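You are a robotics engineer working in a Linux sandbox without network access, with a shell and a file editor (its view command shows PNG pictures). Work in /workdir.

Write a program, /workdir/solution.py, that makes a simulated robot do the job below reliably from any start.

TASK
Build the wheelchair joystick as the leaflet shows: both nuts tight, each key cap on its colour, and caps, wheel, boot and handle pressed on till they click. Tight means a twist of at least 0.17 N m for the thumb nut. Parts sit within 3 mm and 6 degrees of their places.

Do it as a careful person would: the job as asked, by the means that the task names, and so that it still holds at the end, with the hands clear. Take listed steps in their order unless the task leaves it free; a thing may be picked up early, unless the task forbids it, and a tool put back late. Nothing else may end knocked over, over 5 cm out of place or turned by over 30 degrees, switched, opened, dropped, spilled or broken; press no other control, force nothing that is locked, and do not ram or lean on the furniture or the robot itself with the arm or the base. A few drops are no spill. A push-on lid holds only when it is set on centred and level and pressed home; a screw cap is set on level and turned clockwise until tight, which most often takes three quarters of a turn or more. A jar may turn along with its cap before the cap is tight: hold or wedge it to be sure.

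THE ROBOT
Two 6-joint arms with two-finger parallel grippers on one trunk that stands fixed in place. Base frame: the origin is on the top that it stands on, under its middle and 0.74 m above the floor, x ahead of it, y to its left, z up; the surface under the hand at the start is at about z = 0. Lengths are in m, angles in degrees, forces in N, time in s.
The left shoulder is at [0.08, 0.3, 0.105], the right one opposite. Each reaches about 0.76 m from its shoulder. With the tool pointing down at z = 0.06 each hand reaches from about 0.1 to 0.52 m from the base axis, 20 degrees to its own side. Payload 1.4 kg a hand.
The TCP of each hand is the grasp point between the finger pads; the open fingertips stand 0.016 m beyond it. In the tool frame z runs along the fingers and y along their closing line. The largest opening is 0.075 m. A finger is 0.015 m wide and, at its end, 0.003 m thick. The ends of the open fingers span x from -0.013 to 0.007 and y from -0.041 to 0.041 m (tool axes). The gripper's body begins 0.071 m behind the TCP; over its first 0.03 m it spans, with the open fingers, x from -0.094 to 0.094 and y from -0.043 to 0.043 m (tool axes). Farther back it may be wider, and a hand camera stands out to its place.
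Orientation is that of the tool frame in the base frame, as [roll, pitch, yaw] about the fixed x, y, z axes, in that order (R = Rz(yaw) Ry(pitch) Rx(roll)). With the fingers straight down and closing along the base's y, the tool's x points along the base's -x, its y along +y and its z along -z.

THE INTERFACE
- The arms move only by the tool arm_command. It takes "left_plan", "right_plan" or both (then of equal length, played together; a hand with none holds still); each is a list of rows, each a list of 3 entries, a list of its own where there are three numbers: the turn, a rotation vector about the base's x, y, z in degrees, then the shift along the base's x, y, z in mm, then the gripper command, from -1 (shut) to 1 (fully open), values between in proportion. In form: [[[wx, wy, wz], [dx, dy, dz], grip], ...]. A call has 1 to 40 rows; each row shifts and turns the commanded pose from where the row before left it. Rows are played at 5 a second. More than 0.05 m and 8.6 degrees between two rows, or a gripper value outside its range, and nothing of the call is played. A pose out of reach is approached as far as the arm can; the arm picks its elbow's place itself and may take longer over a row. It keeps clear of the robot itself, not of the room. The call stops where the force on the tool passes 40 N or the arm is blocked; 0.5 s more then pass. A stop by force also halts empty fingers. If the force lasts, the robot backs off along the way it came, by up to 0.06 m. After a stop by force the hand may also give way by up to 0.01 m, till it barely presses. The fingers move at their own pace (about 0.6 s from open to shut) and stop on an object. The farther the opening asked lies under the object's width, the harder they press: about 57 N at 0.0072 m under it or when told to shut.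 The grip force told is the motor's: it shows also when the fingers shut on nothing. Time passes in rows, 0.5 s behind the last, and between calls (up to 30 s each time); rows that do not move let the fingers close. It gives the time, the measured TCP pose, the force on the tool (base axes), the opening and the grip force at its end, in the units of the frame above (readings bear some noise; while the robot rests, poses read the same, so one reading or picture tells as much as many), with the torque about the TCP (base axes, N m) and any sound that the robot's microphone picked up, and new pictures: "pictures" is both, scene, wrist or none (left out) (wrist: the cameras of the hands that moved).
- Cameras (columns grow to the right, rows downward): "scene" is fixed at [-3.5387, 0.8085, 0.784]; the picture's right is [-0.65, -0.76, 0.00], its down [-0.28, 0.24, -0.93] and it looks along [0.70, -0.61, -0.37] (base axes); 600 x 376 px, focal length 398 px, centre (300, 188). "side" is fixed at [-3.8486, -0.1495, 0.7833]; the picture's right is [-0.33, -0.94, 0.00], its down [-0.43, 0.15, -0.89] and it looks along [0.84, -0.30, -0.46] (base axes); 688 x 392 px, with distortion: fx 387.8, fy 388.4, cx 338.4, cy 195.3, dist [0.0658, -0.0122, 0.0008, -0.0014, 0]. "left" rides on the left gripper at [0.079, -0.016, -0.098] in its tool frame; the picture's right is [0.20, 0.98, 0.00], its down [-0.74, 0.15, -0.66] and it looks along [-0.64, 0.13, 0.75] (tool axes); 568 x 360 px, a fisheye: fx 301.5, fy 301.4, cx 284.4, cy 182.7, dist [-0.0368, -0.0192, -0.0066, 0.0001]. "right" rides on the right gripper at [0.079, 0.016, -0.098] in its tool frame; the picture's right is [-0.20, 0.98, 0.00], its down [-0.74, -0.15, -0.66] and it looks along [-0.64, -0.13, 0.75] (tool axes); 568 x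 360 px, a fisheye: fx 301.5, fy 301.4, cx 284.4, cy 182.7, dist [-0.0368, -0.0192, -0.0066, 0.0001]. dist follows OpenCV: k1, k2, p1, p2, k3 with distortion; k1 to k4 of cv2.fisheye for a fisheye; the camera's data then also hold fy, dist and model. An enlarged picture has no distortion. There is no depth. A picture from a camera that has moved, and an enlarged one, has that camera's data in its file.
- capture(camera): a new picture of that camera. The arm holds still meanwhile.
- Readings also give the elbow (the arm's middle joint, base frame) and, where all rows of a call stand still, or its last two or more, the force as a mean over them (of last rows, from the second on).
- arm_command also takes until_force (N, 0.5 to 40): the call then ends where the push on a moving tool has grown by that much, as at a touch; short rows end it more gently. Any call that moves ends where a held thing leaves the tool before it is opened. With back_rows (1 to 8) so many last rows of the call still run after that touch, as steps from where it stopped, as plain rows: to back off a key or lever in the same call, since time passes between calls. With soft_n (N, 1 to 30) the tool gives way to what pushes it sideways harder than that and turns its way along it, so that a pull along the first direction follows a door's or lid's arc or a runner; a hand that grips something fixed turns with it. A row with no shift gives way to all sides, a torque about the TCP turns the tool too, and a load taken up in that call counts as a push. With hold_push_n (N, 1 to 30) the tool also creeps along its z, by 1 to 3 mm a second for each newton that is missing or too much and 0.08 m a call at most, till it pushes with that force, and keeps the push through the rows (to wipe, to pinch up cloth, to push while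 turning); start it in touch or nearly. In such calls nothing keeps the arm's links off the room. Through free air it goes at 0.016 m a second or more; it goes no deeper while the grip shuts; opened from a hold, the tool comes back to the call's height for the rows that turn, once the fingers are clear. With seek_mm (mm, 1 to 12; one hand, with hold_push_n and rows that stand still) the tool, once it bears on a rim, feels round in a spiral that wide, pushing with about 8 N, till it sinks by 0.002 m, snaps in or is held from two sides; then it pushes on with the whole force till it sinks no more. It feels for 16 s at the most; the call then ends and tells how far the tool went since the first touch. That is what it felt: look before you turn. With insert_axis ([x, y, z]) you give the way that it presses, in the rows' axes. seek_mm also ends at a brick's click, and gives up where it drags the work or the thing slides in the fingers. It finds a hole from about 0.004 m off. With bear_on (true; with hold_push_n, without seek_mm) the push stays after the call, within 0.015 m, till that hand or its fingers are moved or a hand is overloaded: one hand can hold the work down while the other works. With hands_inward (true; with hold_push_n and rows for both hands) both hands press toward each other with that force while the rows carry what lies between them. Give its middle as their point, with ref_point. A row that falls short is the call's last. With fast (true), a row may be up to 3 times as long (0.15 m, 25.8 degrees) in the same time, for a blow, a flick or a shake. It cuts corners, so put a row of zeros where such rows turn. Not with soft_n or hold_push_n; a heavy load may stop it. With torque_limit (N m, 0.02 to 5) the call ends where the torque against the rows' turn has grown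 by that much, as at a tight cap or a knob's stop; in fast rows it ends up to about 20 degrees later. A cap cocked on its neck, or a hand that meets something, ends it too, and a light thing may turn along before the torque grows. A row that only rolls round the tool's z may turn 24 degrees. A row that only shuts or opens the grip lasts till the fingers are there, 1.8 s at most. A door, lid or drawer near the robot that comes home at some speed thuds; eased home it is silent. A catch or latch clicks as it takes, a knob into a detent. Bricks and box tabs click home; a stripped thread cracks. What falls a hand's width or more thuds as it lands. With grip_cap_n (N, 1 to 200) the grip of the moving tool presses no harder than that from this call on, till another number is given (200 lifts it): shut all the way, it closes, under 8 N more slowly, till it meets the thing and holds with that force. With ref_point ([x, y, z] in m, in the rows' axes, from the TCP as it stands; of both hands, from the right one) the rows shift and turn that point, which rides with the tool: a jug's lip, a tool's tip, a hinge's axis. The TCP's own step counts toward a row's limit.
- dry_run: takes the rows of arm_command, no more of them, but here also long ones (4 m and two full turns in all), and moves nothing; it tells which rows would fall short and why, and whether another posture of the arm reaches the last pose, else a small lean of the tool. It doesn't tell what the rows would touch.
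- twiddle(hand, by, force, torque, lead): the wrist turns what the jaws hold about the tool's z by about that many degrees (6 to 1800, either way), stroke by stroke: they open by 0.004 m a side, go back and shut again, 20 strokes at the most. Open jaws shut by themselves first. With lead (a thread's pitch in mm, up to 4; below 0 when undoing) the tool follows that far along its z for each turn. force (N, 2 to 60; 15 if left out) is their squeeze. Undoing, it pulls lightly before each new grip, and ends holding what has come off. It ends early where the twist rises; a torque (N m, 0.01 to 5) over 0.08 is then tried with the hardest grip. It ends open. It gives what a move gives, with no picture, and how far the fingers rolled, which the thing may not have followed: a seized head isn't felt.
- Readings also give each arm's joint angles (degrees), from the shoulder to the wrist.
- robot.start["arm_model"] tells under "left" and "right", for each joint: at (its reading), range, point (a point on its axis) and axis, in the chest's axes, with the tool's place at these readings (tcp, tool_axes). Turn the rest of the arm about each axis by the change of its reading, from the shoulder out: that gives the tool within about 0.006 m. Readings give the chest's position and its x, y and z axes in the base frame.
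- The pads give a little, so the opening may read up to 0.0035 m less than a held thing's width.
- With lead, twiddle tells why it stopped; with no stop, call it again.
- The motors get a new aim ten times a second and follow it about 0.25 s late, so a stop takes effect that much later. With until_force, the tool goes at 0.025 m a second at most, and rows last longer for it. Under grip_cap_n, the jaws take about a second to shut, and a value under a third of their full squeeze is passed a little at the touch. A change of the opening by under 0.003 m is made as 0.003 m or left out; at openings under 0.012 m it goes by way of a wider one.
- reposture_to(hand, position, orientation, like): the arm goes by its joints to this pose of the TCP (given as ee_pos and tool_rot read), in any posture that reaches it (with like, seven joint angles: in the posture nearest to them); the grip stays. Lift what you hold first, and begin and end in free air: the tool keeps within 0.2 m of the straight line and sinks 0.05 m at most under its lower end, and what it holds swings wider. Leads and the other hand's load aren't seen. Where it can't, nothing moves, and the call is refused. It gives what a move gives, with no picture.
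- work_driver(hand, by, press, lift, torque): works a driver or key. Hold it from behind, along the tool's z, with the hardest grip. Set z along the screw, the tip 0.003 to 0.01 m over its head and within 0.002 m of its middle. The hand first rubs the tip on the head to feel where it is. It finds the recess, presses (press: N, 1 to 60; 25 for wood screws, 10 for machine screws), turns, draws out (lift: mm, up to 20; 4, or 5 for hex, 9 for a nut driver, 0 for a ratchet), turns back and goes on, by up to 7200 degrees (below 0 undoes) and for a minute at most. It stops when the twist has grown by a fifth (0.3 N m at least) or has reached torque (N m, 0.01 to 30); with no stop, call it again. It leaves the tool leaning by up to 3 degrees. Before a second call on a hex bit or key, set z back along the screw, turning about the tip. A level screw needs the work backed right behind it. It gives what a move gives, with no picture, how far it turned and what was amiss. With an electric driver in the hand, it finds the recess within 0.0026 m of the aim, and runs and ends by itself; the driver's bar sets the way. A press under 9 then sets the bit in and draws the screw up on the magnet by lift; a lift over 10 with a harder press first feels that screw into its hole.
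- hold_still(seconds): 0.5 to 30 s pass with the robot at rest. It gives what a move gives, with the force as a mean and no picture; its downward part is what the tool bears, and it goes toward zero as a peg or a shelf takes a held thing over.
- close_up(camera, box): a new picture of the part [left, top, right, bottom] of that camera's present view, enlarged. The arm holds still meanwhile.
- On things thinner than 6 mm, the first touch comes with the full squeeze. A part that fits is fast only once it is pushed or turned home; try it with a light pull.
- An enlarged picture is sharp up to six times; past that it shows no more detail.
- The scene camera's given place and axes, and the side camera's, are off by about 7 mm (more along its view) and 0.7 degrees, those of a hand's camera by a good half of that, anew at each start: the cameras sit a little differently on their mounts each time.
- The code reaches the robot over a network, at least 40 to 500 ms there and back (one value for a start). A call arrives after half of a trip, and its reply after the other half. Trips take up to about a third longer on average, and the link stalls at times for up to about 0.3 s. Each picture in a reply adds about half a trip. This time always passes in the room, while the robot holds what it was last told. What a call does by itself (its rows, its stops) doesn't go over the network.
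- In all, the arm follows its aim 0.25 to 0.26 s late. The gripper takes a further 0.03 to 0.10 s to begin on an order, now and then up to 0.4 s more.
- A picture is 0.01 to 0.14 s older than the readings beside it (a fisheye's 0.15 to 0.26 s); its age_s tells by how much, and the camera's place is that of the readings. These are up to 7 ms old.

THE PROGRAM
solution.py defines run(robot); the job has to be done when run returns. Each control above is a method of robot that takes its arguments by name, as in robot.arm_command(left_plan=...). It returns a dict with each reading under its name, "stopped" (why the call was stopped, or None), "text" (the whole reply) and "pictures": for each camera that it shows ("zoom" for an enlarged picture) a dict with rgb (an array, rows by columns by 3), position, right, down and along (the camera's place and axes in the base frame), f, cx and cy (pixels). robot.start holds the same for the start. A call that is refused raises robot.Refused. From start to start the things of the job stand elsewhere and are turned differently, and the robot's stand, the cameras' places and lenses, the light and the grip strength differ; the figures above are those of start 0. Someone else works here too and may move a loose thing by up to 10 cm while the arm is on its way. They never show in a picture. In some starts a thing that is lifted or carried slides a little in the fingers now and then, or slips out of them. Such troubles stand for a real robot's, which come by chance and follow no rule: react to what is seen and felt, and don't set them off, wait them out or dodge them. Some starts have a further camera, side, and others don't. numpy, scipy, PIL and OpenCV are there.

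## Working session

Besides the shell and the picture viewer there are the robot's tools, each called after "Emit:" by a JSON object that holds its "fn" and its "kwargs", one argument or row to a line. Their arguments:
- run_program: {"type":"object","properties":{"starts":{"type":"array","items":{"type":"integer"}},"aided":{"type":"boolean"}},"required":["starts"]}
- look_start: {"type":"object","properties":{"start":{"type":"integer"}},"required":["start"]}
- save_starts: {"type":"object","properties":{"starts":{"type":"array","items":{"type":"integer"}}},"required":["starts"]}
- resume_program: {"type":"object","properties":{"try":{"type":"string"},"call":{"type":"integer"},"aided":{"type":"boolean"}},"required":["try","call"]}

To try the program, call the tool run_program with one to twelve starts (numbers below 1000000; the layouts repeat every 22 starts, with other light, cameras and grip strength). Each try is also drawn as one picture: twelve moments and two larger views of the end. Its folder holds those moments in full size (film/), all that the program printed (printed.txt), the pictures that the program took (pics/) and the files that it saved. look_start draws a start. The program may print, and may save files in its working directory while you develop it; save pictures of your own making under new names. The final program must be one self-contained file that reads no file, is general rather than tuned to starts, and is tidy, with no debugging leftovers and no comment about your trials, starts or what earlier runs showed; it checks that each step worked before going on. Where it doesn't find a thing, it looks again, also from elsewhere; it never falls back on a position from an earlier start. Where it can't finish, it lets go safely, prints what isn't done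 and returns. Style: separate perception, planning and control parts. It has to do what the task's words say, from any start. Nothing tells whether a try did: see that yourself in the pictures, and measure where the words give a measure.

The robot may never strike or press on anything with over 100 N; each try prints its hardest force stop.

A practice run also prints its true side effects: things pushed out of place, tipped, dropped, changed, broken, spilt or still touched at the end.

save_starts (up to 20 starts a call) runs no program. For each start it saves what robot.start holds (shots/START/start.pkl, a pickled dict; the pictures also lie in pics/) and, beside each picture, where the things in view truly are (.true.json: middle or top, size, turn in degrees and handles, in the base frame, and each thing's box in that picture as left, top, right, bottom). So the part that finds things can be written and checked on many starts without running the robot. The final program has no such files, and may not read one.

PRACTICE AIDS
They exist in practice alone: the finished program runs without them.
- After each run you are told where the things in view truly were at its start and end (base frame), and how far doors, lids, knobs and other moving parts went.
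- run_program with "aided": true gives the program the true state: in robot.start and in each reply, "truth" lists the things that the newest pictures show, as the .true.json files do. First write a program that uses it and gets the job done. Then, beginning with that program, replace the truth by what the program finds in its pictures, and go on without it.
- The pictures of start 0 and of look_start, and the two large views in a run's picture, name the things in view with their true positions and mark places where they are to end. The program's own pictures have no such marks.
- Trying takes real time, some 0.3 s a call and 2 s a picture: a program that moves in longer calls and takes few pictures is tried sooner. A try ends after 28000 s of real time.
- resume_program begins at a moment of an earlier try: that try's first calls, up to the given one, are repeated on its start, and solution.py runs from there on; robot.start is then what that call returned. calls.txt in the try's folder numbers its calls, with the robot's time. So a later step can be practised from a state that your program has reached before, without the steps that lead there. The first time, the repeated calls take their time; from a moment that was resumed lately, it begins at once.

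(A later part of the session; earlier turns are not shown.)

```bash
cd /workdir && cat src/c_pictures.py src/d_calibration.py
```

```text
# ======================================================================================================================
# Perception: pictures, and fitting a model's outline to them
# ======================================================================================================================

OPPONENT = np.array([[1, 1, 1], [4.5, -4.5, 0], [-2.25, -2.25, 4.5]], np.float32) / 3


class Picture:
    """A hand camera's picture. Its camera pose is the best known one; 'told' is the one from the motors."""

    def __init__(self, data):
        self.rgb = data["rgb"]
        self.size = np.array(self.rgb.shape[1::-1])
        self.focal = np.array([data["f"], data.get("fy", data["f"])])
        self.middle = np.array([data["cx"], data["cy"]]) - 0.5
        self.fisheye = np.r_[data["dist"][::-1], 1] if data.get("model") == "fisheye" else None
        self.told = pose(data["position"], square_up(np.array([data["right"], data["down"], data["along"]]).T))
        self.camera = self.told
        self.calibration = self.table_colour = self.told_tool = self.opening = None

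    def colours(self):
        """Brightness, redness and blueness relative to the table top."""
        return (self.rgb / self.table_colour).astype(np.float32) @ OPPONENT.T

    @property
    def tool(self):
        return self.camera @ inverse(self.calibration.mount)

    @property
    def hand(self):
        return hand_model(round(self.opening / MM)), self.tool

    def pixels(self, points):
        local = apply(inverse(self.camera), np.atleast_2d(points))
        off = np.maximum(np.hypot(local[:, 0], local[:, 1]), 1e-12)
        angle = np.minimum(np.arctan2(off, local[:, 2]), 1.35)
        radius = np.tan(angle) if self.fisheye is None else angle * np.polyval(self.fisheye, angle ** 2)
        return local[:, :2] * (radius / off)[:, None] * self.focal + self.middle

    def local_rays(self, pixels):
        flat = (np.atleast_2d(pixels) - self.middle) / self.focal
        radius = np.maximum(np.hypot(flat[:, 0], flat[:, 1]), 1e-12)
        angle = np.arctan(radius)
        if self.fisheye is not None:
            for _ in range(8):
                angle = np.minimum(radius / np.polyval(self.fisheye, angle ** 2), 1.35)
        return np.c_[flat * (np.sin(angle) / radius)[:, None], np.cos(angle)]

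    def rays(self, pixels):
        return self.local_rays(pixels) @ self.camera[:3, :3].T

    def on_level(self, pixels, height):
        """Where the pixels' rays meet a level plane."""
        rays = self.rays(pixels)
        return self.camera[:3, 3] + rays * (height - self.camera[2, 3]) / np.minimum(rays[:, 2:], -1e-3)

    def inside(self, pixels, margin=2.0):
        result = np.all((pixels > margin) & (pixels < self.size - 1 - margin), axis=1)
        if self.fisheye is not None:
            result &= np.linalg.norm((pixels - self.middle) / self.focal, axis=1) < 0.9
        return result

    def sample(self, pixels):
        grid = np.asarray(pixels, np.float32).reshape(len(pixels), -1, 2)
        values = cv2.remap(self.colours, grid, None, cv2.INTER_LINEAR, borderMode=cv2.BORDER_REPLICATE)
        return values.reshape(*np.shape(pixels)[:-1], 3)

    def scale_at(self, point):
        """Pixels per metre at a point."""
        return self.focal[0] / np.linalg.norm(point - self.camera[:3, 3])


def first_hits(scene, eye, rays):
    """For each ray: the distance, the colour and the identity of the first piece that it meets, or of the table."""
    depth = np.full(len(rays), np.inf)
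    colour = np.tile(TABLE, (len(rays), 1))
    identity = np.zeros(len(rays), np.int64)
    for pieces, frame in scene:
        local_eye, local_rays = apply(inverse(frame), eye), rays @ frame[:3, :3]
        for piece in pieces:
            reach = piece.hit(local_eye, local_rays)
            nearer = reach < depth
            depth[nearer], colour[nearer], identity[nearer] = reach[nearer], piece.colour, id(piece)
    return depth, colour, identity


def visible_outline(picture, pieces, frame, others, spacing=4.0):
    """Outline points that can be seen: place, direction, outward picture normal and expected colour step."""
    eye = picture.camera[:3, 3]
    rows = []
    for piece in (piece for piece in pieces if piece.traced):
        starts, ends = (apply(frame, corners) for corners in piece.outline(apply(inverse(frame), eye)))
        lengths = np.linalg.norm(picture.pixels(ends) - picture.pixels(starts), axis=1)
        bounds = np.cumsum(np.minimum(lengths, 2000))
        marks = np.arange(spacing / 2, bounds[-1] if len(bounds) else 0, spacing)
        if len(marks):
            edge = np.searchsorted(bounds, marks)
            share = (bounds[edge] - marks) / np.minimum(lengths, 2000)[edge]
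            rows.append((starts[edge] + share[:, None] * (ends - starts)[edge], unit(ends - starts)[edge],
                         np.tile(apply(frame, piece.centre), (len(marks), 1)),
                         np.tile(piece.colour, (len(marks), 1))))
    if not rows:
        return (np.zeros((0, 3)),) * 4
    points, directions, centres, own = (np.concatenate(column) for column in zip(*rows))
    keep = picture.inside(picture.pixels(points), 4)
    points, directions, centres, own = points[keep], directions[keep], centres[keep], own[keep]
    outward = unit(np.cross(directions, points - eye))
    outward *= np.sign(np.sum(outward * (points - centres), axis=1))[:, None]
    reach = np.linalg.norm(points - eye, axis=1)
    margin = np.maximum(1.5 * reach / picture.focal[0], 0.5 * MM)[:, None]
    scene = [(pieces, frame)] + list(others)
    depth_in, colour_in, _ = first_hits(scene, eye, unit(points - outward * margin - eye))
    depth_out, colour_out, _ = first_hits(scene, eye, unit(points + outward * margin - eye))
    step = (colour_out - own) @ OPPONENT.T
    seen = (np.abs(colour_in - own).sum(1) < 0.2) & (np.linalg.norm(step, axis=1) > 0.17)
    seen &= (depth_in > reach - 8 * MM) & (depth_out > reach - 2.5 * margin[:, 0])
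    return points[seen], directions[seen], outward[seen], step[seen]


def find_edges(picture, points, directions, outward, steps, search):
    """Looks across the outline for the expected colour step. Gives the edge's rays and which were found."""
    pixels = picture.pixels(points)
    along = unit(picture.pixels(points + directions * 1e-4) - pixels)
    normal = along[:, ::-1] * (1, -1)
    normal *= np.sign(np.sum(normal * (picture.pixels(points + outward * 1e-4) - pixels), axis=1))[:, None]
    span = max(search * picture.scale_at(points.mean(0)), 2.5)
    pitch = max(0.5, span / 30)
    offsets = np.arange(-span - 3, span + 3 + pitch, pitch)
    lines = pixels[:, None] + normal[:, None] * offsets[:, None]
    colours = sum(picture.sample(lines + along[:, None] * side) for side in (-1.3, 0, 1.3)) / 3
    profile = np.einsum("nkc,nc->nk", colours, steps / np.sum(steps ** 2, axis=1, keepdims=True))
    blur = max(0.9, 0.13 * MM * picture.scale_at(points.mean(0)), pitch) / pitch
    slope = gaussian_filter1d(profile, blur, axis=1, order=1, mode="nearest") * blur * 2.5
    peaks = (slope[:, 1:-1] >= slope[:, :-2]) & (slope[:, 1:-1] > slope[:, 2:]) & (np.abs(offsets[1:-1]) <= span)
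    merit = np.where(peaks, np.minimum(slope[:, 1:-1], 0.6) * (1 - 0.5 * (offsets[1:-1] / span) ** 2), 0)
    best, rows = merit.argmax(1) + 1, np.arange(len(points))
    before, top, after = slope[rows, best - 1], slope[rows, best], slope[rows, best + 1]
    offset = offsets[best] + pitch * np.clip((after - before) / np.maximum(4 * top - 2 * before - 2 * after, 1e-9),
                                             -0.5, 0.5)
    return picture.rays(pixels + normal * offset[:, None]), merit.max(1) > 0.11


class Fit:
    """A fitted pose, the share of its visible outline that lies on edges, and what the edges tell of the pose."""

    def __init__(self, frame, support, length, information):
        self.pose, self.support, self.length, self.information = frame, support, length, information

    def good(self, support=0.6, length=15 * MM):
        return self.support >= support and self.length >= length


def fit_outline(pictures, pieces, prior, spread, others=(), searches=(4 * MM, 2 * MM, 1 * MM, 0.6 * MM), axes=None):
    """Moves a model from its prior pose till its outline lies on the pictures' edges.

    spread holds the prior's deviations: three turns in degrees and three shifts in millimetres, along axes.
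    """
    basis = np.kron(np.eye(2), np.eye(3) if axes is None else axes[:3, :3])
    stiffness = basis @ np.diag((np.array(spread, float) * np.repeat([DEG, MM], 3)) ** -2) @ basis.T
    frame, fit = prior, Fit(prior, 0.0, 0.0, np.zeros((6, 6)))
    for search in searches:
        rows, expected = [], 0.0
        for picture in pictures:
            points, directions, outward, steps = visible_outline(picture, pieces, frame, others)
            if len(points) >= 4:
                rays, found = find_edges(picture, points, directions, outward, steps, search)
                eye = picture.camera[:3, 3]
                pixel = np.linalg.norm(points - eye, axis=1) / picture.focal[0]
                expected += 4 * pixel.sum()
                rows.append(np.c_[apply(inverse(frame), points), unit(np.cross(directions, rays)),
                                  np.tile(eye, (len(points), 1)), pixel][found])
        if sum(map(len, rows)) < 4:
            return Fit(frame, 0.0, 0.0, np.zeros((6, 6)))
        local, normals, eyes, pixel = np.split(np.concatenate(rows), [3, 6, 9], axis=1)
        pixel = pixel[:, 0]
        noise = 0.08 * MM + 0.3 * pixel
        for width in (1.0, 0.6, 0.35, 0.25, 0.2):
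            points = apply(frame, local)
            errors = np.sum((points - eyes) * normals, axis=1)
            slopes = np.c_[np.cross(points - frame[:3, 3], normals), normals]
            share = 1 / (1 + (errors / np.maximum(search * width, 1.3 * noise)) ** 2) ** 2
            weights = share * np.minimum(4 * pixel / (4 * MM), 0.5) / noise ** 2
            information = slopes.T @ (slopes * weights[:, None])
            pull = slopes.T @ (weights * errors) + stiffness @ step_between(prior, frame)
            frame = nudge(frame, -np.linalg.solve(information + stiffness, pull))
        length = 4 * pixel[np.abs(errors) < 0.25 * MM + 0.7 * pixel].sum()
        fit = Fit(frame, length / expected, length, information)
    return fit


# ======================================================================================================================
# Perception: calibrating the arms from what their cameras see of the room
# ======================================================================================================================

def features(picture, hand):
    """Rays and descriptors of the picture's landmarks, leaving out those on the hand itself."""
    grey = cv2.cvtColor(picture.rgb, cv2.COLOR_RGB2GRAY)
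    keys, descriptors = cv2.SIFT_create(900, contrastThreshold=0.012).detectAndCompute(grey, None)
    if not keys:
        return np.zeros((0, 3)), np.zeros((0, 128), np.float32)
    pixels = np.array([key.pt for key in keys]) - 0.25
    keep = picture.inside(pixels, 5)
    for offset in ((-8, 4), (8, 4), (0, 10)):
        keep &= np.isinf(first_hits([hand], picture.camera[:3, 3], picture.rays(pixels + offset))[0])
    return picture.local_rays(pixels[keep]), np.sqrt(descriptors / descriptors.sum(1, keepdims=True))[keep]


def matches(one, other):
    """The pairs of landmarks that two pictures share."""
    if min(len(one.marks), len(other.marks)) < 10:
        return []
    likeness = one.descriptors @ other.descriptors.T
    second, best = np.partition(likeness, -2, axis=1)[:, -2:].T
    i = np.flatnonzero(1 - best < 0.56 * (1 - second))
    j = likeness.argmax(1)[i]
    planes = unit(np.cross(other.camera[:3, 3] - one.camera[:3, 3], one.marks[i] @ one.camera[:3, :3].T))
    likely = np.abs(np.sum(planes * (other.marks[j] @ other.camera[:3, :3].T), axis=1)) < 0.15
    i, j = i[likely], j[likely]
    if len(i) < 10:
        return []
    flat = [marks[:, :2] / marks[:, 2:] for marks in (one.marks[i], other.marks[j])]
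    agreed = cv2.findEssentialMat(*flat, np.eye(3), cv2.RANSAC, 0.99, 0.003, 100)[1]
    return [] if agreed is None or agreed.sum() < 10 else np.c_[i, j][agreed[:, 0] > 0]


def tracks(pictures):
    """Landmarks seen in three pictures or more: their rough places, and (picture, landmark, ray) per sighting."""
    first = np.cumsum([0] + [len(picture.marks) for picture in pictures])
    pairs = [(0, 0)]
    for a, b in itertools.combinations(range(len(pictures)), 2):
        pairs += [(first[a] + i, first[b] + j) for i, j in matches(pictures[a], pictures[b])]
    graph = sparse.coo_matrix((np.ones(len(pairs)), np.transpose(pairs)), shape=(first[-1], first[-1]))
    label = connected_components(graph, directed=False)[1]
    view = np.repeat(np.arange(len(pictures)), np.diff(first))
    marks = np.concatenate([picture.marks for picture in pictures])
    cameras = np.array([picture.camera for picture in pictures])
    points, sightings = [], []
    for members in (np.flatnonzero(label == k) for k in np.flatnonzero(np.bincount(label) >= 3)):
        eyes = cameras[view[members], :3, 3]
        rays = np.einsum("nij,nj->ni", cameras[view[members], :3, :3], marks[members])
        across = np.eye(3) - rays[:, :, None] * rays[:, None]
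        point = np.linalg.solve(across.sum(0) + 1e-9 * np.eye(3), np.einsum("nij,nj->i", across, eyes))
        reach = np.linalg.norm(point - eyes, axis=1)
        if (len(set(view[members])) == len(members) and 0.15 < reach.min() < 1.2
                and np.linalg.norm(unit(point - eyes) - rays, axis=1).max() < 0.12):
            sightings += [(view[k], len(points), *marks[k]) for k in members]
            points.append(point)
    return np.reshape(points, (-1, 3)), np.reshape(sightings, (-1, 5))


def block_rows(blocks, columns, count):
    """A sparse matrix with one block in each block row."""
    shape = (len(blocks) * blocks.shape[1], count * blocks.shape[2])
    return sparse.bsr_matrix((blocks, columns, np.arange(len(blocks) + 1)), shape=shape).tocsr()


def calibrate(pictures, anchors=()):
    """Adjusts the arms' calibrations and the landmarks till all sightings agree. Gives the well-fixed landmarks.

    Anchors are further landmarks whose height is known: each a point and its (picture, ray) sightings.
    """
    points, sightings = tracks(pictures)
    if len(points) < 25:
        raise Setback("too few landmarks in view to calibrate the arms")
    free = len(points)
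    for point, rays in anchors:
        sightings = np.r_[sightings, [(view, len(points), *ray) for view, ray in rays]]
        points = np.r_[points, [point]]
    heights, anchored = points[:, 2].copy(), (np.arange(len(points)) >= free) / (0.2 * MM) ** 2
    view, mark = sightings[:, :2].T.astype(int)
    arms = list(dict.fromkeys(picture.calibration for picture in pictures))
    angles = [picture.calibration.angles_of(picture) for picture in pictures]
    play, shared = np.zeros((len(pictures), 6)), 24 * len(arms)
    spread = block_diag(*(block_diag(np.diag(arm.SPREAD ** 2), np.linalg.inv(arm.mount_information)) for arm in arms))
    spread += np.kron(np.ones((len(arms), len(arms))), np.diag(np.r_[Calibration.SHARED_SPREAD, np.zeros(6)] ** 2))
    stiffness = block_diag(np.linalg.inv(spread), np.eye(play.size) / (0.1 * DEG) ** 2)
    for round_ in range(20):
        slopes = np.zeros((len(pictures), 6, len(stiffness)))
        for k, picture in enumerate(pictures):
            picture.camera, own = picture.calibration.camera_slopes(angles[k], play[k])
            first = 24 * arms.index(picture.calibration)
            slopes[k, :, first:first + 24], slopes[k, :, shared + 6 * k:shared + 6 * k + 6] = own, own[:, :6]
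        slopes = slopes.reshape(play.size, -1)
        cameras = np.array([picture.camera for picture in pictures])[view]
        rays = np.einsum("nij,nj->ni", cameras[:, :3, :3], sightings[:, 2:])
        offsets = points[mark] - cameras[:, :3, 3]
        errors = np.linalg.norm(unit(offsets) - rays, axis=1)
        weights = np.where(mark < free, 1 / 0.0015, 1 / 0.0008)
        weights = weights / np.sqrt(1 + (errors / max(0.0023, 0.1 * 0.6 ** round_)) ** 2)
        across = np.eye(3) - unit(offsets)[:, :, None] * unit(offsets)[:, None]
        across /= np.linalg.norm(offsets, axis=1)[:, None, None]
        by_view = block_rows(np.concatenate([cross_matrices(rays), -across], 2) * weights[:, None, None], view,
                             len(pictures))
        by_point = block_rows(across * weights[:, None, None], mark, len(points))
        residual = ((unit(offsets) - rays) * weights[:, None]).ravel()
        firmness = np.tile(10 * np.eye(3), (len(points), 1, 1))
        np.add.at(firmness, mark, across @ across * weights[:, None, None] ** 2)
        blur = np.sqrt(np.trace(np.linalg.inv(firmness), axis1=1, axis2=2))
        firmness[:, 2, 2] += anchored
        point_pull = by_point.T @ residual + np.outer(anchored * (points[:, 2] - heights), (0, 0, 1)).ravel()
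        give = block_rows(np.linalg.inv(firmness), np.arange(len(points)), len(points))
        coupling = by_view.T @ by_point
        information = slopes.T @ (by_view.T @ by_view - coupling @ give @ coupling.T).toarray() @ slopes + stiffness
        state = np.r_[np.ravel([np.r_[arm.values, step_between(arm.seen_mount, arm.mount)] for arm in arms]),
                      play.ravel()]
        pull = slopes.T @ (by_view.T @ residual - coupling @ (give @ point_pull)) + stiffness @ state
        step = -np.linalg.solve(information, pull)
        points = points - (give @ (point_pull + coupling.T @ (slopes @ step))).reshape(-1, 3)
        play += step[shared:].reshape(-1, 6)
        for arm, own in zip(arms, step[:shared].reshape(-1, 24)):
            arm.adjust(own)
    calibrate.debug = (np.linalg.inv(information), errors[mark >= free], play)  # DEBUG
    return points[(blur < 12 * MM) & (np.bincount(mark, errors < 0.004) >= 3)]


def learn_hand(calibration, pictures):
    """Learns from pictures with open fingers where the camera sits on its hand, and notes their landmarks."""
    mounts = [inverse(picture.told_tool) @ picture.told for picture in pictures]
    calibration.told_mount = nudge(mounts[0], np.median([step_between(mounts[0], mount) for mount in mounts], 0))
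    calibration.mount = calibration.seen_mount = calibration.told_mount
    learn_table_colour(calibration, pictures)
    hand = hand_model(round(OPEN / MM))
    typical = copy.copy(pictures[0])
    typical.camera = calibration.told_mount
    typical.colours = np.percentile([picture.colours for picture in pictures], 60, axis=0).astype(np.float32)
    fits = [fit_outline([typical], hand, shift(x * MM, y * MM), (0.01, 0.01, 0.01, 6, 6, 6),
                        searches=np.array([6, 4, 3, 2, 1]) * MM) for x in (-5, 0, 5) for y in (-4, 4)]
    fit = max(fits, key=lambda fit: fit.support)
    log("fingers", fit.pose[:3, 3] / MM, fit.support)  # DEBUG
    if fit.good():
        calibration.mount = calibration.seen_mount = inverse(fit.pose) @ calibration.told_mount
        at_fingers = carried(-calibration.mount[:3, 3])
        calibration.mount_information = at_fingers.T @ np.diag(np.repeat([0.35 * DEG, 0.6 * MM], 3) ** -2) @ at_fingers
    for picture in pictures:
        calibration.place(picture)
        picture.marks, picture.descriptors = features(picture, (hand, picture.tool))


def tint(rgb):
    return np.log(rgb[..., ::2] + 4.0) - np.log(rgb[..., 1:2] + 4.0)


def learn_table_colour(calibration, pictures):
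    """Most of what lies straight below the camera is bare table: that gives its hue for this camera."""
    samples = []
    for picture in pictures:
        calibration.place(picture)
        pixels = np.mgrid[8:picture.size[0]:8, 8:picture.size[1]:8].reshape(2, -1).T
        pixels = pixels[picture.inside(pixels) & (picture.rays(pixels)[:, 2] < -0.8)]
        samples.append(picture.rgb[pixels[:, 1], pixels[:, 0]])
    calibration.table_colour = np.median(np.concatenate(samples), axis=0)
    for picture in pictures:
        weigh_light(picture)


def weigh_light(picture):
    """Notes how bright the table top is in this picture, since the exposure changes."""
    usual = picture.calibration.table_colour
    rgb = cv2.blur(picture.rgb, (5, 5))[::5, ::5].reshape(-1, 3)
    bare = rgb[(np.abs(tint(rgb) - tint(usual)).max(1) < 0.05) & (rgb[:, 1] > 0.3 * np.percentile(rgb[:, 1], 95))]
    picture.table_colour = np.median(bare, axis=0) if len(bare) > 0.03 * len(rgb) else 1.3 * usual
```

```bash
cd /workdir && cat src/e_finding.py src/e_world.py
```

```text
# ======================================================================================================================
# Perception: finding the parts
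# ======================================================================================================================

CELL = 2.5 * MM
WORK_AREA = np.array([(-0.06, -0.86), (0.74, 0.6)])


class Thing:
    def __init__(self, kind, frame):
        self.kind, self.pose = kind, frame
        self.built = self.lost = False

    @property
    def body(self):
        return self.kind.pieces, self.pose

    @property
    def middle(self):
        return apply(self.pose, (self.kind.low + self.kind.high) / 2)

    def covers(self, points, margin=0.0):
        """Which points lie in the thing's box, widened by a margin."""
        local = apply(inverse(self.pose), points)
        return np.all((local > self.kind.low - margin) & (local < self.kind.high + margin), axis=-1)


class Chart:
    """The table as a set of pictures shows it, drawn from above on a grid."""

    def __init__(self, pictures, blinds, area=WORK_AREA):
        self.pictures, self.low = pictures, area[0]
        self.places = np.stack(np.meshgrid(*(np.arange(a, b, CELL) for a, b in area.T), indexing="ij"), axis=-1)
        self.clear = [self.clear_view(picture, blinds) for picture in pictures]
        self.levels = {}

    @staticmethod
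    def clear_view(picture, blinds):
        """A coarse mask of the pixels that show neither the hand nor one of the blinds."""
        grid = np.mgrid[2:picture.size[0]:4, 2:picture.size[1]:4].T
        pixels = grid.reshape(-1, 2)
        depth = first_hits([picture.hand, *blinds], picture.camera[:3, 3], picture.rays(pixels))[0]
        mask = (np.isinf(depth) & picture.inside(pixels, 0)).reshape(grid.shape[:2]).astype(np.uint8)
        return cv2.erode(mask, np.ones((3, 3))) > 0

    def samples(self, height):
        """For each picture: the cells that it shows at a height, their colours, and how much they count."""
        places = np.c_[self.places.reshape(-1, 2), np.full(self.places[..., 0].size, height)]
        for picture, clear in zip(self.pictures, self.clear):
            eye = picture.camera[:3, 3]
            squares = np.sum((places - eye) ** 2, axis=1)
            cells = np.flatnonzero(squares < (2.3 * (eye[2] - height)) ** 2)
            pixels = picture.pixels(places[cells])
            keep = picture.inside(pixels)
            cells, pixels = cells[keep], pixels[keep].round().astype(int)
            keep = clear[np.minimum(pixels[:, 1] // 4, len(clear) - 1), np.minimum(pixels[:, 0] // 4, len(clear.T) - 1)]
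            cells, pixels = cells[keep], pixels[keep]
            yield cells, picture.colours[pixels[:, 1], pixels[:, 0]], (0.06 / squares[cells]) ** 2

    def level(self, height):
        """Each cell's mean colour at a height; cells that no picture shows look like bare table."""
        if height not in self.levels:
            total, weight = np.zeros((self.places[..., 0].size, 3)), np.full((self.places[..., 0].size, 1), 1e-6)
            for cells, colours, weights in self.samples(height):
                total[cells] += (colours - OPPONENT @ TABLE) * weights[:, None]
                weight[cells, 0] += weights
            self.levels[height] = (total / weight).reshape(*self.places.shape[:2], 3).astype(np.float32)
        return self.levels[height]

    def bare(self):
        """Which cells were seen as bare table, and which were seen at all."""
        votes, views = np.zeros((2, self.places[..., 0].size))
        for cells, colours, _ in self.samples(0.0):
            votes[cells] += (colours[:, 0] > 0.6) & (np.abs(colours[:, 1:]).max(1) < 0.2)
            views[cells] += 1
        return (votes > 0.3 * views).reshape(self.places.shape[:2]), (views > 0).reshape(self.places.shape[:2])

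    def candidates(self, kind, count):
        """The poses at which the chart looks most like a part, each with its likeness."""
        stride = 2 if kind.high[0] > 0.015 else 1
        image = cv2.blur(self.level(kind.level), (stride, stride))[::stride, ::stride]
        layers = cv2.split(image)
        energy = sum(layer ** 2 for layer in layers)
        best, best_yaw = np.full(energy.shape, -9.0), np.zeros(energy.shape)
        colours, weights = top_view(kind, stride * CELL)
        for yaw in np.arange(0, max(kind.period, 1), 7.5 if kind.long else 18):
            spin = cv2.getRotationMatrix2D((len(weights) // 2,) * 2, float(yaw), 1)
            pattern, mask = (cv2.warpAffine(layer, spin, weights.shape) for layer in (colours, weights))
            mask /= mask.sum()
            pattern -= np.tensordot(mask, pattern, 2)
            shared = sum(cv2.filter2D(layer, -1, pattern[..., c] * mask) for c, layer in enumerate(layers))
            variance = cv2.filter2D(energy, -1, mask) - sum(cv2.filter2D(layer, -1, mask) ** 2 for layer in layers)
            likeness = (2 * shared - variance) / np.sum(pattern ** 2 * mask[..., None])
            best_yaw[likeness > best] = yaw
            best = np.maximum(best, likeness)
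        peaks = np.argwhere((best == cv2.dilate(best, np.ones((9, 9)))) & (best > 0.15))
        peaks = sorted(map(tuple, peaks), key=lambda peak: -best[peak])[:count]
        return [(flat_pose(*self.places[::stride, ::stride][peak], best_yaw[peak]), best[peak]) for peak in peaks]


@functools.lru_cache(maxsize=None)
def top_view(kind, cell):
    """A part's colours from above as they differ from the table's, and weights for it and for a ring round it."""
    half = int(np.linalg.norm(kind.corners[:, :2], axis=1).max() / cell) + 8
    side = (np.arange(4 * (2 * half + 1)) - 1.5 - 4 * half) * cell / 4
    places = np.stack(np.meshgrid(side, side, [0], indexing="ij"), axis=-1).reshape(-1, 3)
    pieces = [piece for piece in kind.pieces if piece.points[:, 2].min() < kind.level + 8 * MM]
    eye = np.array([0, 0, 5.0])
    depth, colours, _ = first_hits([(pieces, np.eye(4))], eye, unit(places - eye))
    layers = np.c_[(colours - TABLE) @ OPPONENT.T, np.isfinite(depth)].astype(np.float32)
    layers = cv2.resize(layers.reshape(len(side), len(side), 4), (2 * half + 1,) * 2, interpolation=cv2.INTER_AREA)
    inside = layers[..., 3]
    gap = 1 + int(kind.level / (7 * MM))
    outer, inner = (cv2.dilate(inside, cv2.getStructuringElement(cv2.MORPH_ELLIPSE, (2 * k + 1,) * 2))
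                    for k in (gap + 3, gap))
    return cv2.GaussianBlur(layers[..., :3], (0, 0), 0.8), inside + (outer - inner) * inside.sum() / (outer - inner).sum()


def best_views(pictures, frame, kind, count):
    """The nearest pictures that show a part."""
    points = apply(frame, np.r_[kind.box * 0.6, [(kind.low + kind.high) / 2]])
    rated = []
    for picture in pictures:
        eye = picture.camera[:3, 3]
        seen = picture.inside(picture.pixels(points), 6) & np.isinf(first_hits([picture.hand], eye, unit(points - eye))[0])
        if seen.mean() > 0.5 and np.linalg.norm(points[-1] - eye) < 0.6:
            rated.append((np.linalg.norm(points[-1] - eye) / seen.mean(), picture))
    return [picture for _, picture in sorted(rated, key=lambda entry: entry[0])[:count]]


def verify(pictures, kind, frame, others):
    """Fits a part near a rough pose, and turned end for end if that may be so."""
    views = best_views(pictures, frame, kind, 5)
    starts = [frame, nudge(frame, (0, 0, np.pi, 0, 0, 0))] if kind.period == 360 else [frame]
    searches = np.array([16, 12, 9, 6, 4, 3, 2, 1.5][0 if kind.high[2] > 0.03 else 3:]) * MM
    fits = [fit_outline(views, kind.pieces, start, (0.5, 0.5, 8, 8, 8, 3), others, searches) for start in starts]
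    return max(fits, key=lambda fit: fit.length)


def find(chart, kinds, known):
    """The best supported sighting of a part, in any of its ways to rest, that is none of the known things."""
    best = (0.9, None)
    for kind in kinds:
        for frame, likeness in chart.candidates(kind, 6):
            if likeness + 0.9 <= best[0] or any(thing.covers((*frame[:2, 3], thing.middle[2])) for thing in known):
                continue
            fit = verify(chart.pictures, kind, frame, [thing.body for thing in known])
            log("   candidate", kind.name, frame[:3, 3] / MM, likeness, fit.support, fit.length / MM, fit.pose[2, 3] / MM)  # DEBUG
            if fit.good(0.35) and likeness + fit.support > best[0]:
                best = likeness + fit.support, Thing(kind, fit.pose)
    return best[1]


def refit(picture, kind, frame, others, spread=None):
    """Fits a part that stands level within some millimetres of a pose. A small part's size tells little of its height."""
    spread = spread or (0.3, 0.3, 3, 4, 4, 1.0 if kind.long else 0.3)
    return fit_outline([picture], kind.pieces, frame, spread, [*others, picture.hand], np.array([6, 4, 2, 1, 0.6]) * MM)


def refit_in_hand(picture, kind, hold, others, spread):
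    """Fits a held part; the spread is along the tool's axes, and the fit's pose is in the tool's frame."""
    fit = fit_outline([picture], kind.pieces, picture.tool @ hold, spread, [*others, picture.hand],
                      np.array([max(spread[3:]) + 1.5, 2, 1, 0.6]) * MM, picture.tool)
    fit.pose = inverse(picture.tool) @ fit.pose
    return fit


def merged(things):
    """One kind made of several things as they stand, in the frame of the first."""
    pieces = [Piece(apply(inverse(things[0].pose) @ thing.pose, piece.points) / MM, piece.colour, piece.traced)
              for thing in things for piece in thing.kind.pieces]
    return Kind("joystick", pieces, 360, [], 43 if any(thing.kind is COVER for thing in things) else 15)


def rest_on_table(thing, pictures, others):
    """Fits a thing again now that the table's height is known well."""
    views = best_views(pictures, thing.pose, thing.kind, 6)
    place = thing.pose[:3, 3]
    if views:
        place = views[0].on_level(views[0].pixels(place), 0.0)[0]
    thing.pose = fit_outline(views, thing.kind.pieces, flat_pose(*place[:2], yaw_of(thing.pose)),
                             (0.05, 0.05, 5, 4, 4, 0.3), others, np.array([4, 3, 2, 1.5]) * MM).pose


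def anchors_of(things, pictures):
    """Points of known height on the parts, with the ray to them in every picture that shows them well."""
    anchors = []
    for thing in things:
        kind, others = thing.kind, [other.body for other in things if other is not thing]
        ends = (-0.06, 0.06) if kind.long else (0.0,)
        marks = np.array([(x, 0, kind.level) for x in ends])
        rays = [[] for _ in marks]
        for picture in best_views(pictures, thing.pose, kind, 12):
            fit = fit_outline([picture], kind.pieces, thing.pose, (0.2, 0.2, 0.3, 1.5, 1.5, 0.5), others,
                              np.array([2, 1.5, 1]) * MM)
            for mark, own in zip(apply(fit.pose, marks), rays):
                if fit.good(0.7, 25 * MM) and picture.inside(picture.pixels(mark), 12)[0]:
                    own.append((pictures.index(picture), unit(apply(inverse(picture.camera), mark))))
        anchors += [((*mark[:2], kind.level), own) for mark, own in zip(apply(thing.pose, marks), rays) if len(own) > 1]
    return anchors


class World:
    """What is known of the table top."""

    def __init__(self, arms):
        self.arms, self.things = arms, []
        post = [Piece(lathe([(55, 0), (55, 600)], sides=12), DARK, False)]
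        self.mast = (post, np.eye(4))
        self.pedestals = {arm.name: ([Piece(lathe([(38, 0), (50, 85), (50, 125), (35, 160)], sides=12), DARK, False)],
                                     shift(*arm.linkage.base[:2])) for arm in arms}
        self.leaflet = []
        self.places = self.bare = None

    @property
    def fixtures(self):
        return [self.mast, *self.pedestals.values(), *self.leaflet]

    def bodies(self, *but):
        return [thing.body for thing in self.things if thing not in but]

    @property
    def built(self):
        return sorted((thing for thing in self.things if thing.built), key=lambda thing: thing.kind is not CASE)

    def part(self, kind):
        return next(thing for thing in self.things if thing.kind.upright is kind)

    def move(self, thing, frame):
        """Notes a thing's new pose; what is built moves as one."""
        change = frame @ inverse(thing.pose)
        for moved in self.built if thing.built else [thing]:
            moved.pose = change @ moved.pose

    def obstacles(self, arm, ignore=()):
        others = [(hand_model(round(OPEN / MM)), other.tool) for other in self.arms if other is not arm]
        return self.fixtures + others + self.bodies(arm.held, *ignore)

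    def footprint(self, thing, margin=0.0):
        return thing.covers(np.dstack([self.places, np.full(self.places.shape[:2], thing.middle[2])]), margin)

    def learn_table(self, chart):
        """Notes where the table top is bare but for the parts."""
        bare, seen = chart.bare()
        self.places = chart.places
        for thing in self.things:
            bare |= self.footprint(thing, 6 * MM + 0.7 * min(thing.kind.high[2], 0.04)) & seen
        self.bare = cv2.medianBlur(bare.astype(np.uint8), 5) > 0

    def free_space(self, ignore=()):
        """A function that tells how far points on the table are from anything on it and from its edge."""
        free = self.bare.copy()
        for thing in self.things:
            if thing not in ignore:
                free &= ~self.footprint(thing)
        room = cv2.distanceTransform(np.pad(free, 1).astype(np.uint8), cv2.DIST_L2, 5) * CELL

        def room_at(points):
            cells = np.clip((points[..., :2] - self.places[0, 0]) / CELL + 1.5, 0, np.array(room.shape) - 1).astype(int)
            return room[cells[..., 0], cells[..., 1]]

        return room_at


def find_leaflet(landmarks):
    """The leaning leaflet, as a wedge that surely holds it, from the landmarks printed on it."""
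    points = landmarks[(landmarks[:, 2] > 0.015) & (landmarks[:, 2] < 0.28) & (landmarks[:, 0] > 0.1)
                       & (np.linalg.norm(landmarks[:, :2], axis=1) < 1.0)]
    lean, best = np.tan(LEAFLET_LEAN * DEG), (12, None)
    for yaw in np.arange(0, 360, 0.5):
        local = apply(about("z", -yaw), points)
        depth = local[:, 1] - lean * local[:, 2]
        together = np.abs(depth - depth[:, None]) < 6 * MM
        count = (together & (depth > 0.1)).sum(1)
        if len(points) and count.max() > best[0]:
            on = together[count.argmax()]
            best = count.max(), (yaw, np.median(depth[on]), np.sort(local[on, 0]))
    if best[1] is None:
        return []
    yaw, depth, sideways = best[1]
    middle = np.median(sideways)
    sideways = sideways[np.abs(sideways - middle) < 0.75 * LEAFLET_WIDTH]
    low, high = sideways[1] - 0.01, sideways[-2] + 0.01
    ends = np.array([min(low, high - LEAFLET_WIDTH), max(high, low + LEAFLET_WIDTH)]) / MM
    wedge = Piece([(x, y, z) for x in ends for y, z in ((-3, 0), (133, 268), (196, 0))], PALE, False)
    return [([wedge], about("z", yaw) @ shift(y=depth))]
```

```bash
cd /workdir && cat src/f_planning.py src/f_planning2.py
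```

```text
# ======================================================================================================================
# Planning: where a hand can be, and how it gets there
# ======================================================================================================================

TRAVEL_HEIGHT = 0.15


def stance(arm, bearing, radius, height, lean=0.0, sway=0.0, roll=0.0):
    """A tool pose round an arm's base. The bearing counts toward the other arm; the lean is outward."""
    inward = -np.sign(arm.linkage.base[1])
    return (flat_pose(*arm.linkage.base[:2], bearing * inward, height) @ shift(radius) @ about("y", -lean)
            @ about("x", sway) @ DOWN @ about("z", roll))


def reach(arm, tool, margin=2.0):
    """The motor angles for a tool pose, or None if a joint would come near its end or the elbow near straight."""
    angles = arm.calibration.motor_angles(tool)
    if angles is None or angles[2] < arm.linkage.crank + (7 + 3 * margin) * DEG:
        return None
    low, high = arm.linkage.limits.T
    return angles if np.all((angles > low + margin * DEG) & (angles < high - margin * DEG)) else None


def straight(arm, start, end):
    """Motor angles along a straight line of the tool, or None if any of it is out of reach."""
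    step = step_between(start, end)
    count = int(max(np.linalg.norm(step[3:]) / (12 * MM), np.linalg.norm(step[:3]) / (4 * DEG))) + 1
    path = [reach(arm, nudge(start, step * k / count), 0.0) for k in range(1, count + 1)]
    return None if any(angles is None for angles in path) else path


def least_gap(points, obstacles):
    middle = points.mean(0)
    size = np.linalg.norm(points - middle, axis=1).max()
    least = 0.05
    for pieces, frame in obstacles:
        local, centre = apply(inverse(frame), points), apply(inverse(frame), middle)
        for piece in pieces:
            if np.linalg.norm(centre - piece.centre) - piece.radius - size < least:
                near = local[np.linalg.norm(local - piece.centre, axis=1) < piece.radius + least]
                if len(near):
                    least = min(least, piece.gap(near).min())
    return least


def clearance(world, arm, angles, points, ignore=()):
    """How far the arm, and these points that ride with its tool, are from everything but the table."""
    tool, joints, _ = arm.linkage.joints(angles + arm.calibration.error(angles))
    tool, joints = arm.calibration.foot @ tool, apply(arm.calibration.foot, joints)
    obstacles = world.obstacles(arm, ignore)
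    links = np.r_[np.linspace(joints[2], joints[3], 6), [joints[4], apply(tool, (-0.044, 0, -0.125))]]
    fixed = [(pieces, frame) for pieces, frame in obstacles if pieces is not world.pedestals[arm.name][0]]
    limbs = min(min(piece.gap(apply(inverse(frame), links)).min() for piece in pieces) for pieces, frame in fixed
                if len(pieces) == 1)
    return min(least_gap(apply(tool, points), obstacles), limbs - 0.045)


def raised(arm, tool):
    """The highest pose straight above the tool's that the arm reaches, up to the height for travel."""
    best = tool
    for rise in np.arange(0.01, TRAVEL_HEIGHT - tool[2, 3] + 0.005, 0.01):
        if reach(arm, shift(z=rise) @ tool) is None:
            break
        best = shift(z=rise) @ tool
    return best


def way_out(world, arm, margin):
    """Motor angles that take a hand which stands right by the leaflet along the sheet, away from its middle."""
    points = arm.outline_points()
    for (wedge,), frame in world.leaflet:
        side = np.sign(apply(inverse(frame), arm.aimed[:3, 3])[0] - wedge.centre[0])
        for length in np.arange(0, 0.25, 0.02):
            goal = pose(frame[:3, 0] * side * length) @ arm.aimed
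            if least_gap(apply(goal, points), world.leaflet) > margin:
                return straight(arm, arm.aimed, goal) if length else None
    return None


def routes(world, arm, goal, margin=15 * MM):
    """Paths of motor angles that take the tool up, over everything and down to the goal, the better ones first."""
    start = arm.aimed
    top, over = raised(arm, start), raised(arm, goal)
    up, down = straight(arm, start, top) or [arm.aim_angles], straight(arm, over, goal)
    first, last = up[-1], reach(arm, over, 0.5)
    if down is None or last is None:
        return
    ways = [[first, last]]
    for swing, (radius, height, lean) in itertools.product((0, 25, -25), ((0.22, 0.15, 5), (0.16, 0.21, 22))):
        hub = arm.linkage.angles(stance(arm, 0, radius, height, lean))
        ways.append([first, *(np.r_[end[0] + swing * DEG, hub[1:5], end[5]] for end in (first, last)), last])
    points, tight = arm.outline_points(), []
    for way in ways:
        path = [angles for a, b in zip(way, way[1:])
                for angles in np.linspace(a, b, 2 + int(np.abs(b - a).max() / (4 * DEG)))[1:]]
        gaps = [min(clearance(world, arm, angles, points),
                    apply(arm.calibration.true_tool(angles), points)[:, 2].min() - 10 * MM) for angles in path]
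        if min(gaps) >= margin:
            yield up + path + down
        elif min(gaps) > 1 * MM:
            tight.append((np.mean(np.minimum(gaps, margin)) + min(gaps), up + path + down))
    yield from (path for _, path in sorted(tight, key=lambda entry: -entry[0]))


HOVER = 16 * MM
LEANS = (0, 12, 22, 32, 40, -15, -28, -38)
RIGHTING_LEANS = (33, -33, 26, -26)


class Grasp:
    """A way for an arm to take a thing: the tool's pose in the thing's frame, and the fingers' opening."""

    def __init__(self, arm, kind, grip, yaw, lean, spare=22 * MM):
        self.arm, self.grip, self.yaw, self.lean = arm, grip, yaw, lean
        self.tool = grip.tool(yaw, lean)
        self.opening = min(grip.width + spare, OPEN)
        self.rise = kind.high[2] - grip.tips[2] + HOVER

    def righted(self, kind):
        """The same grasp of a lying part, in the frame of the part as it stands."""
        result = copy.copy(self)
        result.tool = inverse(kind.rest) @ self.tool
        return result


def above(tool, rise, lean=0.0):
    """The pose from which the hand comes down to a tool pose; a leaning hand comes in part along its fingers."""
    way = unit(np.array([0, 0, 1.0]) - (tool[:3, 2] if lean else 0))
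    return pose(way * rise / way[2]) @ tool


def hand_room(world, grasp, tool, ignore):
    """The least clearance of a hand that comes down to a pose; negative if it cannot get there."""
    heights = (0, grasp.rise / 3, grasp.rise, grasp.rise + 8 * MM)
    stages = [reach(grasp.arm, above(tool, height, grasp.lean)) for height in heights]
    if any(angles is None for angles in stages):
        return -1.0
    points = hand_points(grasp.opening)
    room = apply(tool, points[points[:, 2] < -20 * MM])[:, 2].min() - 2 * MM
    for angles in stages[:3]:
        if room > 0:
            room = min(room, clearance(world, grasp.arm, angles, points, ignore))
    return room


def grasp_cost(world, thing, grasp, frame, ignore=()):
    """What speaks against taking a thing, or setting it down, in this way at a place; infinite if it cannot be done."""
    tool = frame @ grasp.tool
    room = hand_room(world, grasp, tool, [thing, *ignore])
    if room < 2.5 * MM:
        return np.inf
    angles = reach(grasp.arm, tool)
    stretch = max(1 - (angles[2] - grasp.arm.linkage.crank) / (35 * DEG), 0)
    return 3 * max(1 - room / (14 * MM), 0) ** 2 + abs(grasp.lean) / 25 + (angles[5] / (130 * DEG)) ** 2 + 2 * stretch


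def grasps_for(world, thing, arms, leans=LEANS, yaws=None, ignore=()):
    """The possible grasps of a thing where it stands, each with its cost, the best first."""
    rated, kind = [], thing.kind
    for arm, (rank, grip), lean in itertools.product(arms, enumerate(kind.grips), leans):
        for yaw in yaws or grip.yaws:
            for spare, penalty in ((22 * MM, 0), (12 * MM, 0.7)):
                grasp = Grasp(arm, kind, grip, yaw, lean, spare)
                cost = grasp_cost(world, thing, grasp, thing.pose, ignore)
                rated.append((cost + penalty + 0.3 * rank, grasp))
                if cost < 1 + abs(lean) / 25:
                    break
    return sorted((entry for entry in rated if entry[0] < np.inf), key=lambda entry: entry[0])


def around(arm, bearing, radius, yaw=0.0):
    """A level pose on the table round an arm's base, turned by a yaw from pointing straight away from it."""
    return flat_pose(*arm.linkage.base[:2], bearing) @ flat_pose(radius, 0, yaw)


def polar(arm, frame):
    """A pose's bearing and radius round an arm's base, and its yaw from pointing straight away from it."""
    x, y = frame[:2, 3] - arm.linkage.base[:2]
    bearing = np.arctan2(y, x) / DEG
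    return bearing, np.hypot(x, y), wrap(yaw_of(frame) - bearing)


def seating_yaws(step):
    """The hand's yaws in a part's frame with which it can be seated."""
    return [yaw for yaw in step.kind.grips[0].yaws if not step.kind.period or (yaw - step.yaw) % step.kind.period == 0]


def bench_allows(world, arm, frame):
    """Whether the arm can do every step with the case at this place."""
    _, radius, yaw = polar(arm, frame)
    if not 0.255 < radius < 0.325 or abs(yaw) > 27:
        return False
    works = [(x * MM, 0.064, roll) for x in STUDS for roll in (-95, -45, 0, 45, 95)] + [(0.03, 0.155, 0)]
    for x, height, roll in works:
        angles = reach(arm, levelled(frame) @ flat_pose(x, 0, roll, height - frame[2, 3]) @ DOWN)
        if angles is None or clearance(world, arm, angles, hand_points(0.04), world.things) < 12 * MM:
            return False
    return True


def room_round(room_at, kind, frame):
    return room_at(apply(frame, kind.skin[::2])).min()


def benches(world, arm, ignore):
    """Places at which to build, each with the room round it and what speaks against it, the best first."""
    room_at, rated = world.free_space(ignore), []
    for bearing, radius, yaw in itertools.product(range(-75, 80, 3), (0.27, 0.29, 0.31), (0, -10, 10, -20, 20)):
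        frame = around(arm, bearing, radius, yaw)
        room = room_round(room_at, CASE, frame)
        if room > 0:
            cost = 6 * max(1 - room / (65 * MM), 0) ** 2 + (yaw / 25) ** 2 + max(bearing - 20, 0) / 60
            rated.append((cost + abs(radius - 0.29) * 8, room, frame))
    return sorted(rated, key=lambda entry: entry[0])


def spots(world, arm, thing, kind, keep_off=None):
    """Free places from which the arm can take a part well, each with what speaks against it, the best first.

    keep_off is a thing that the part is to stay away from.
    """
    room_at, rated = world.free_space([thing]), []
    for bearing, radius in itertools.product(range(-84, 100, 4), np.arange(0.22, 0.41, 0.02)):
        place = around(arm, bearing, radius)
        if room_at(place[:3, 3]) < 25 * MM or (keep_off and near(keep_off, place[:3, 3], kind.high[0] + 45 * MM)):
            continue
        for yaw in range(-180, 180, 20):
            frame = place @ about("z", yaw)
            room = room_round(room_at, kind, frame)
            if room > (13 if kind.long else 16) * MM:
                cost = 4 * max(1 - room / (55 * MM), 0) ** 2 + ((radius - 0.3) / 0.09) ** 2
                cost += 0.7 * distance(frame, thing.pose) + ((yaw / 70) ** 2 if kind.period == 360 else 0)
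                rated.append((cost, frame))
    return sorted(rated, key=lambda entry: entry[0])


def near(thing, point, margin):
    return bool(thing.covers((*point[:2], thing.middle[2]), margin))


def best_place(world, thing, grasp, places, allows=None):
    """Of the rated places, the best at which a thing in this grasp can be set down, with its cost."""
    best, tried = (np.inf, None), 0
    for cost, frame in places:
        if cost >= best[0] or tried > 25:
            break
        angles = reach(grasp.arm, frame @ grasp.tool, 5.0)
        if angles is not None and cost + (angles[5] / (130 * DEG)) ** 2 < best[0]:
            tried += 1
            total = cost + grasp_cost(world, thing, grasp, frame)
            if total < best[0] and (allows is None or allows(frame)):
                best = total, frame
    return best


def transfers(world, thing, kind, places, allows=None):
    """Ways to take a thing with either arm and set it down as the given kind: grasp, grasp as set down, and place."""
    leans = LEANS if kind is thing.kind else RIGHTING_LEANS
    for lean_set in (leans[:1], leans[1:]) if kind is thing.kind else (leans,):
        options = []
        for cost, grasp in grasps_for(world, thing, world.arms, lean_set)[:40]:
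            if len(options) >= 4:
                break
            setting = grasp if kind is thing.kind else grasp.righted(thing.kind)
            total, frame = best_place(world, thing, setting, places, allows)
            if frame is not None:
                options.append((cost + total, grasp, setting, frame))
        yield from (option[1:] for option in sorted(options, key=lambda option: option[0]))


def blocker_of(world, thing):
    """A loose neighbour without which a thing could be taken."""
    for other in sorted(world.things, key=lambda other: distance(other.pose, thing.pose)):
        if other is not thing and not other.built and distance(other.pose, thing.pose) < 0.2:
            if grasps_for(world, thing, world.arms, ignore=[other]):
                return other
    return None
```

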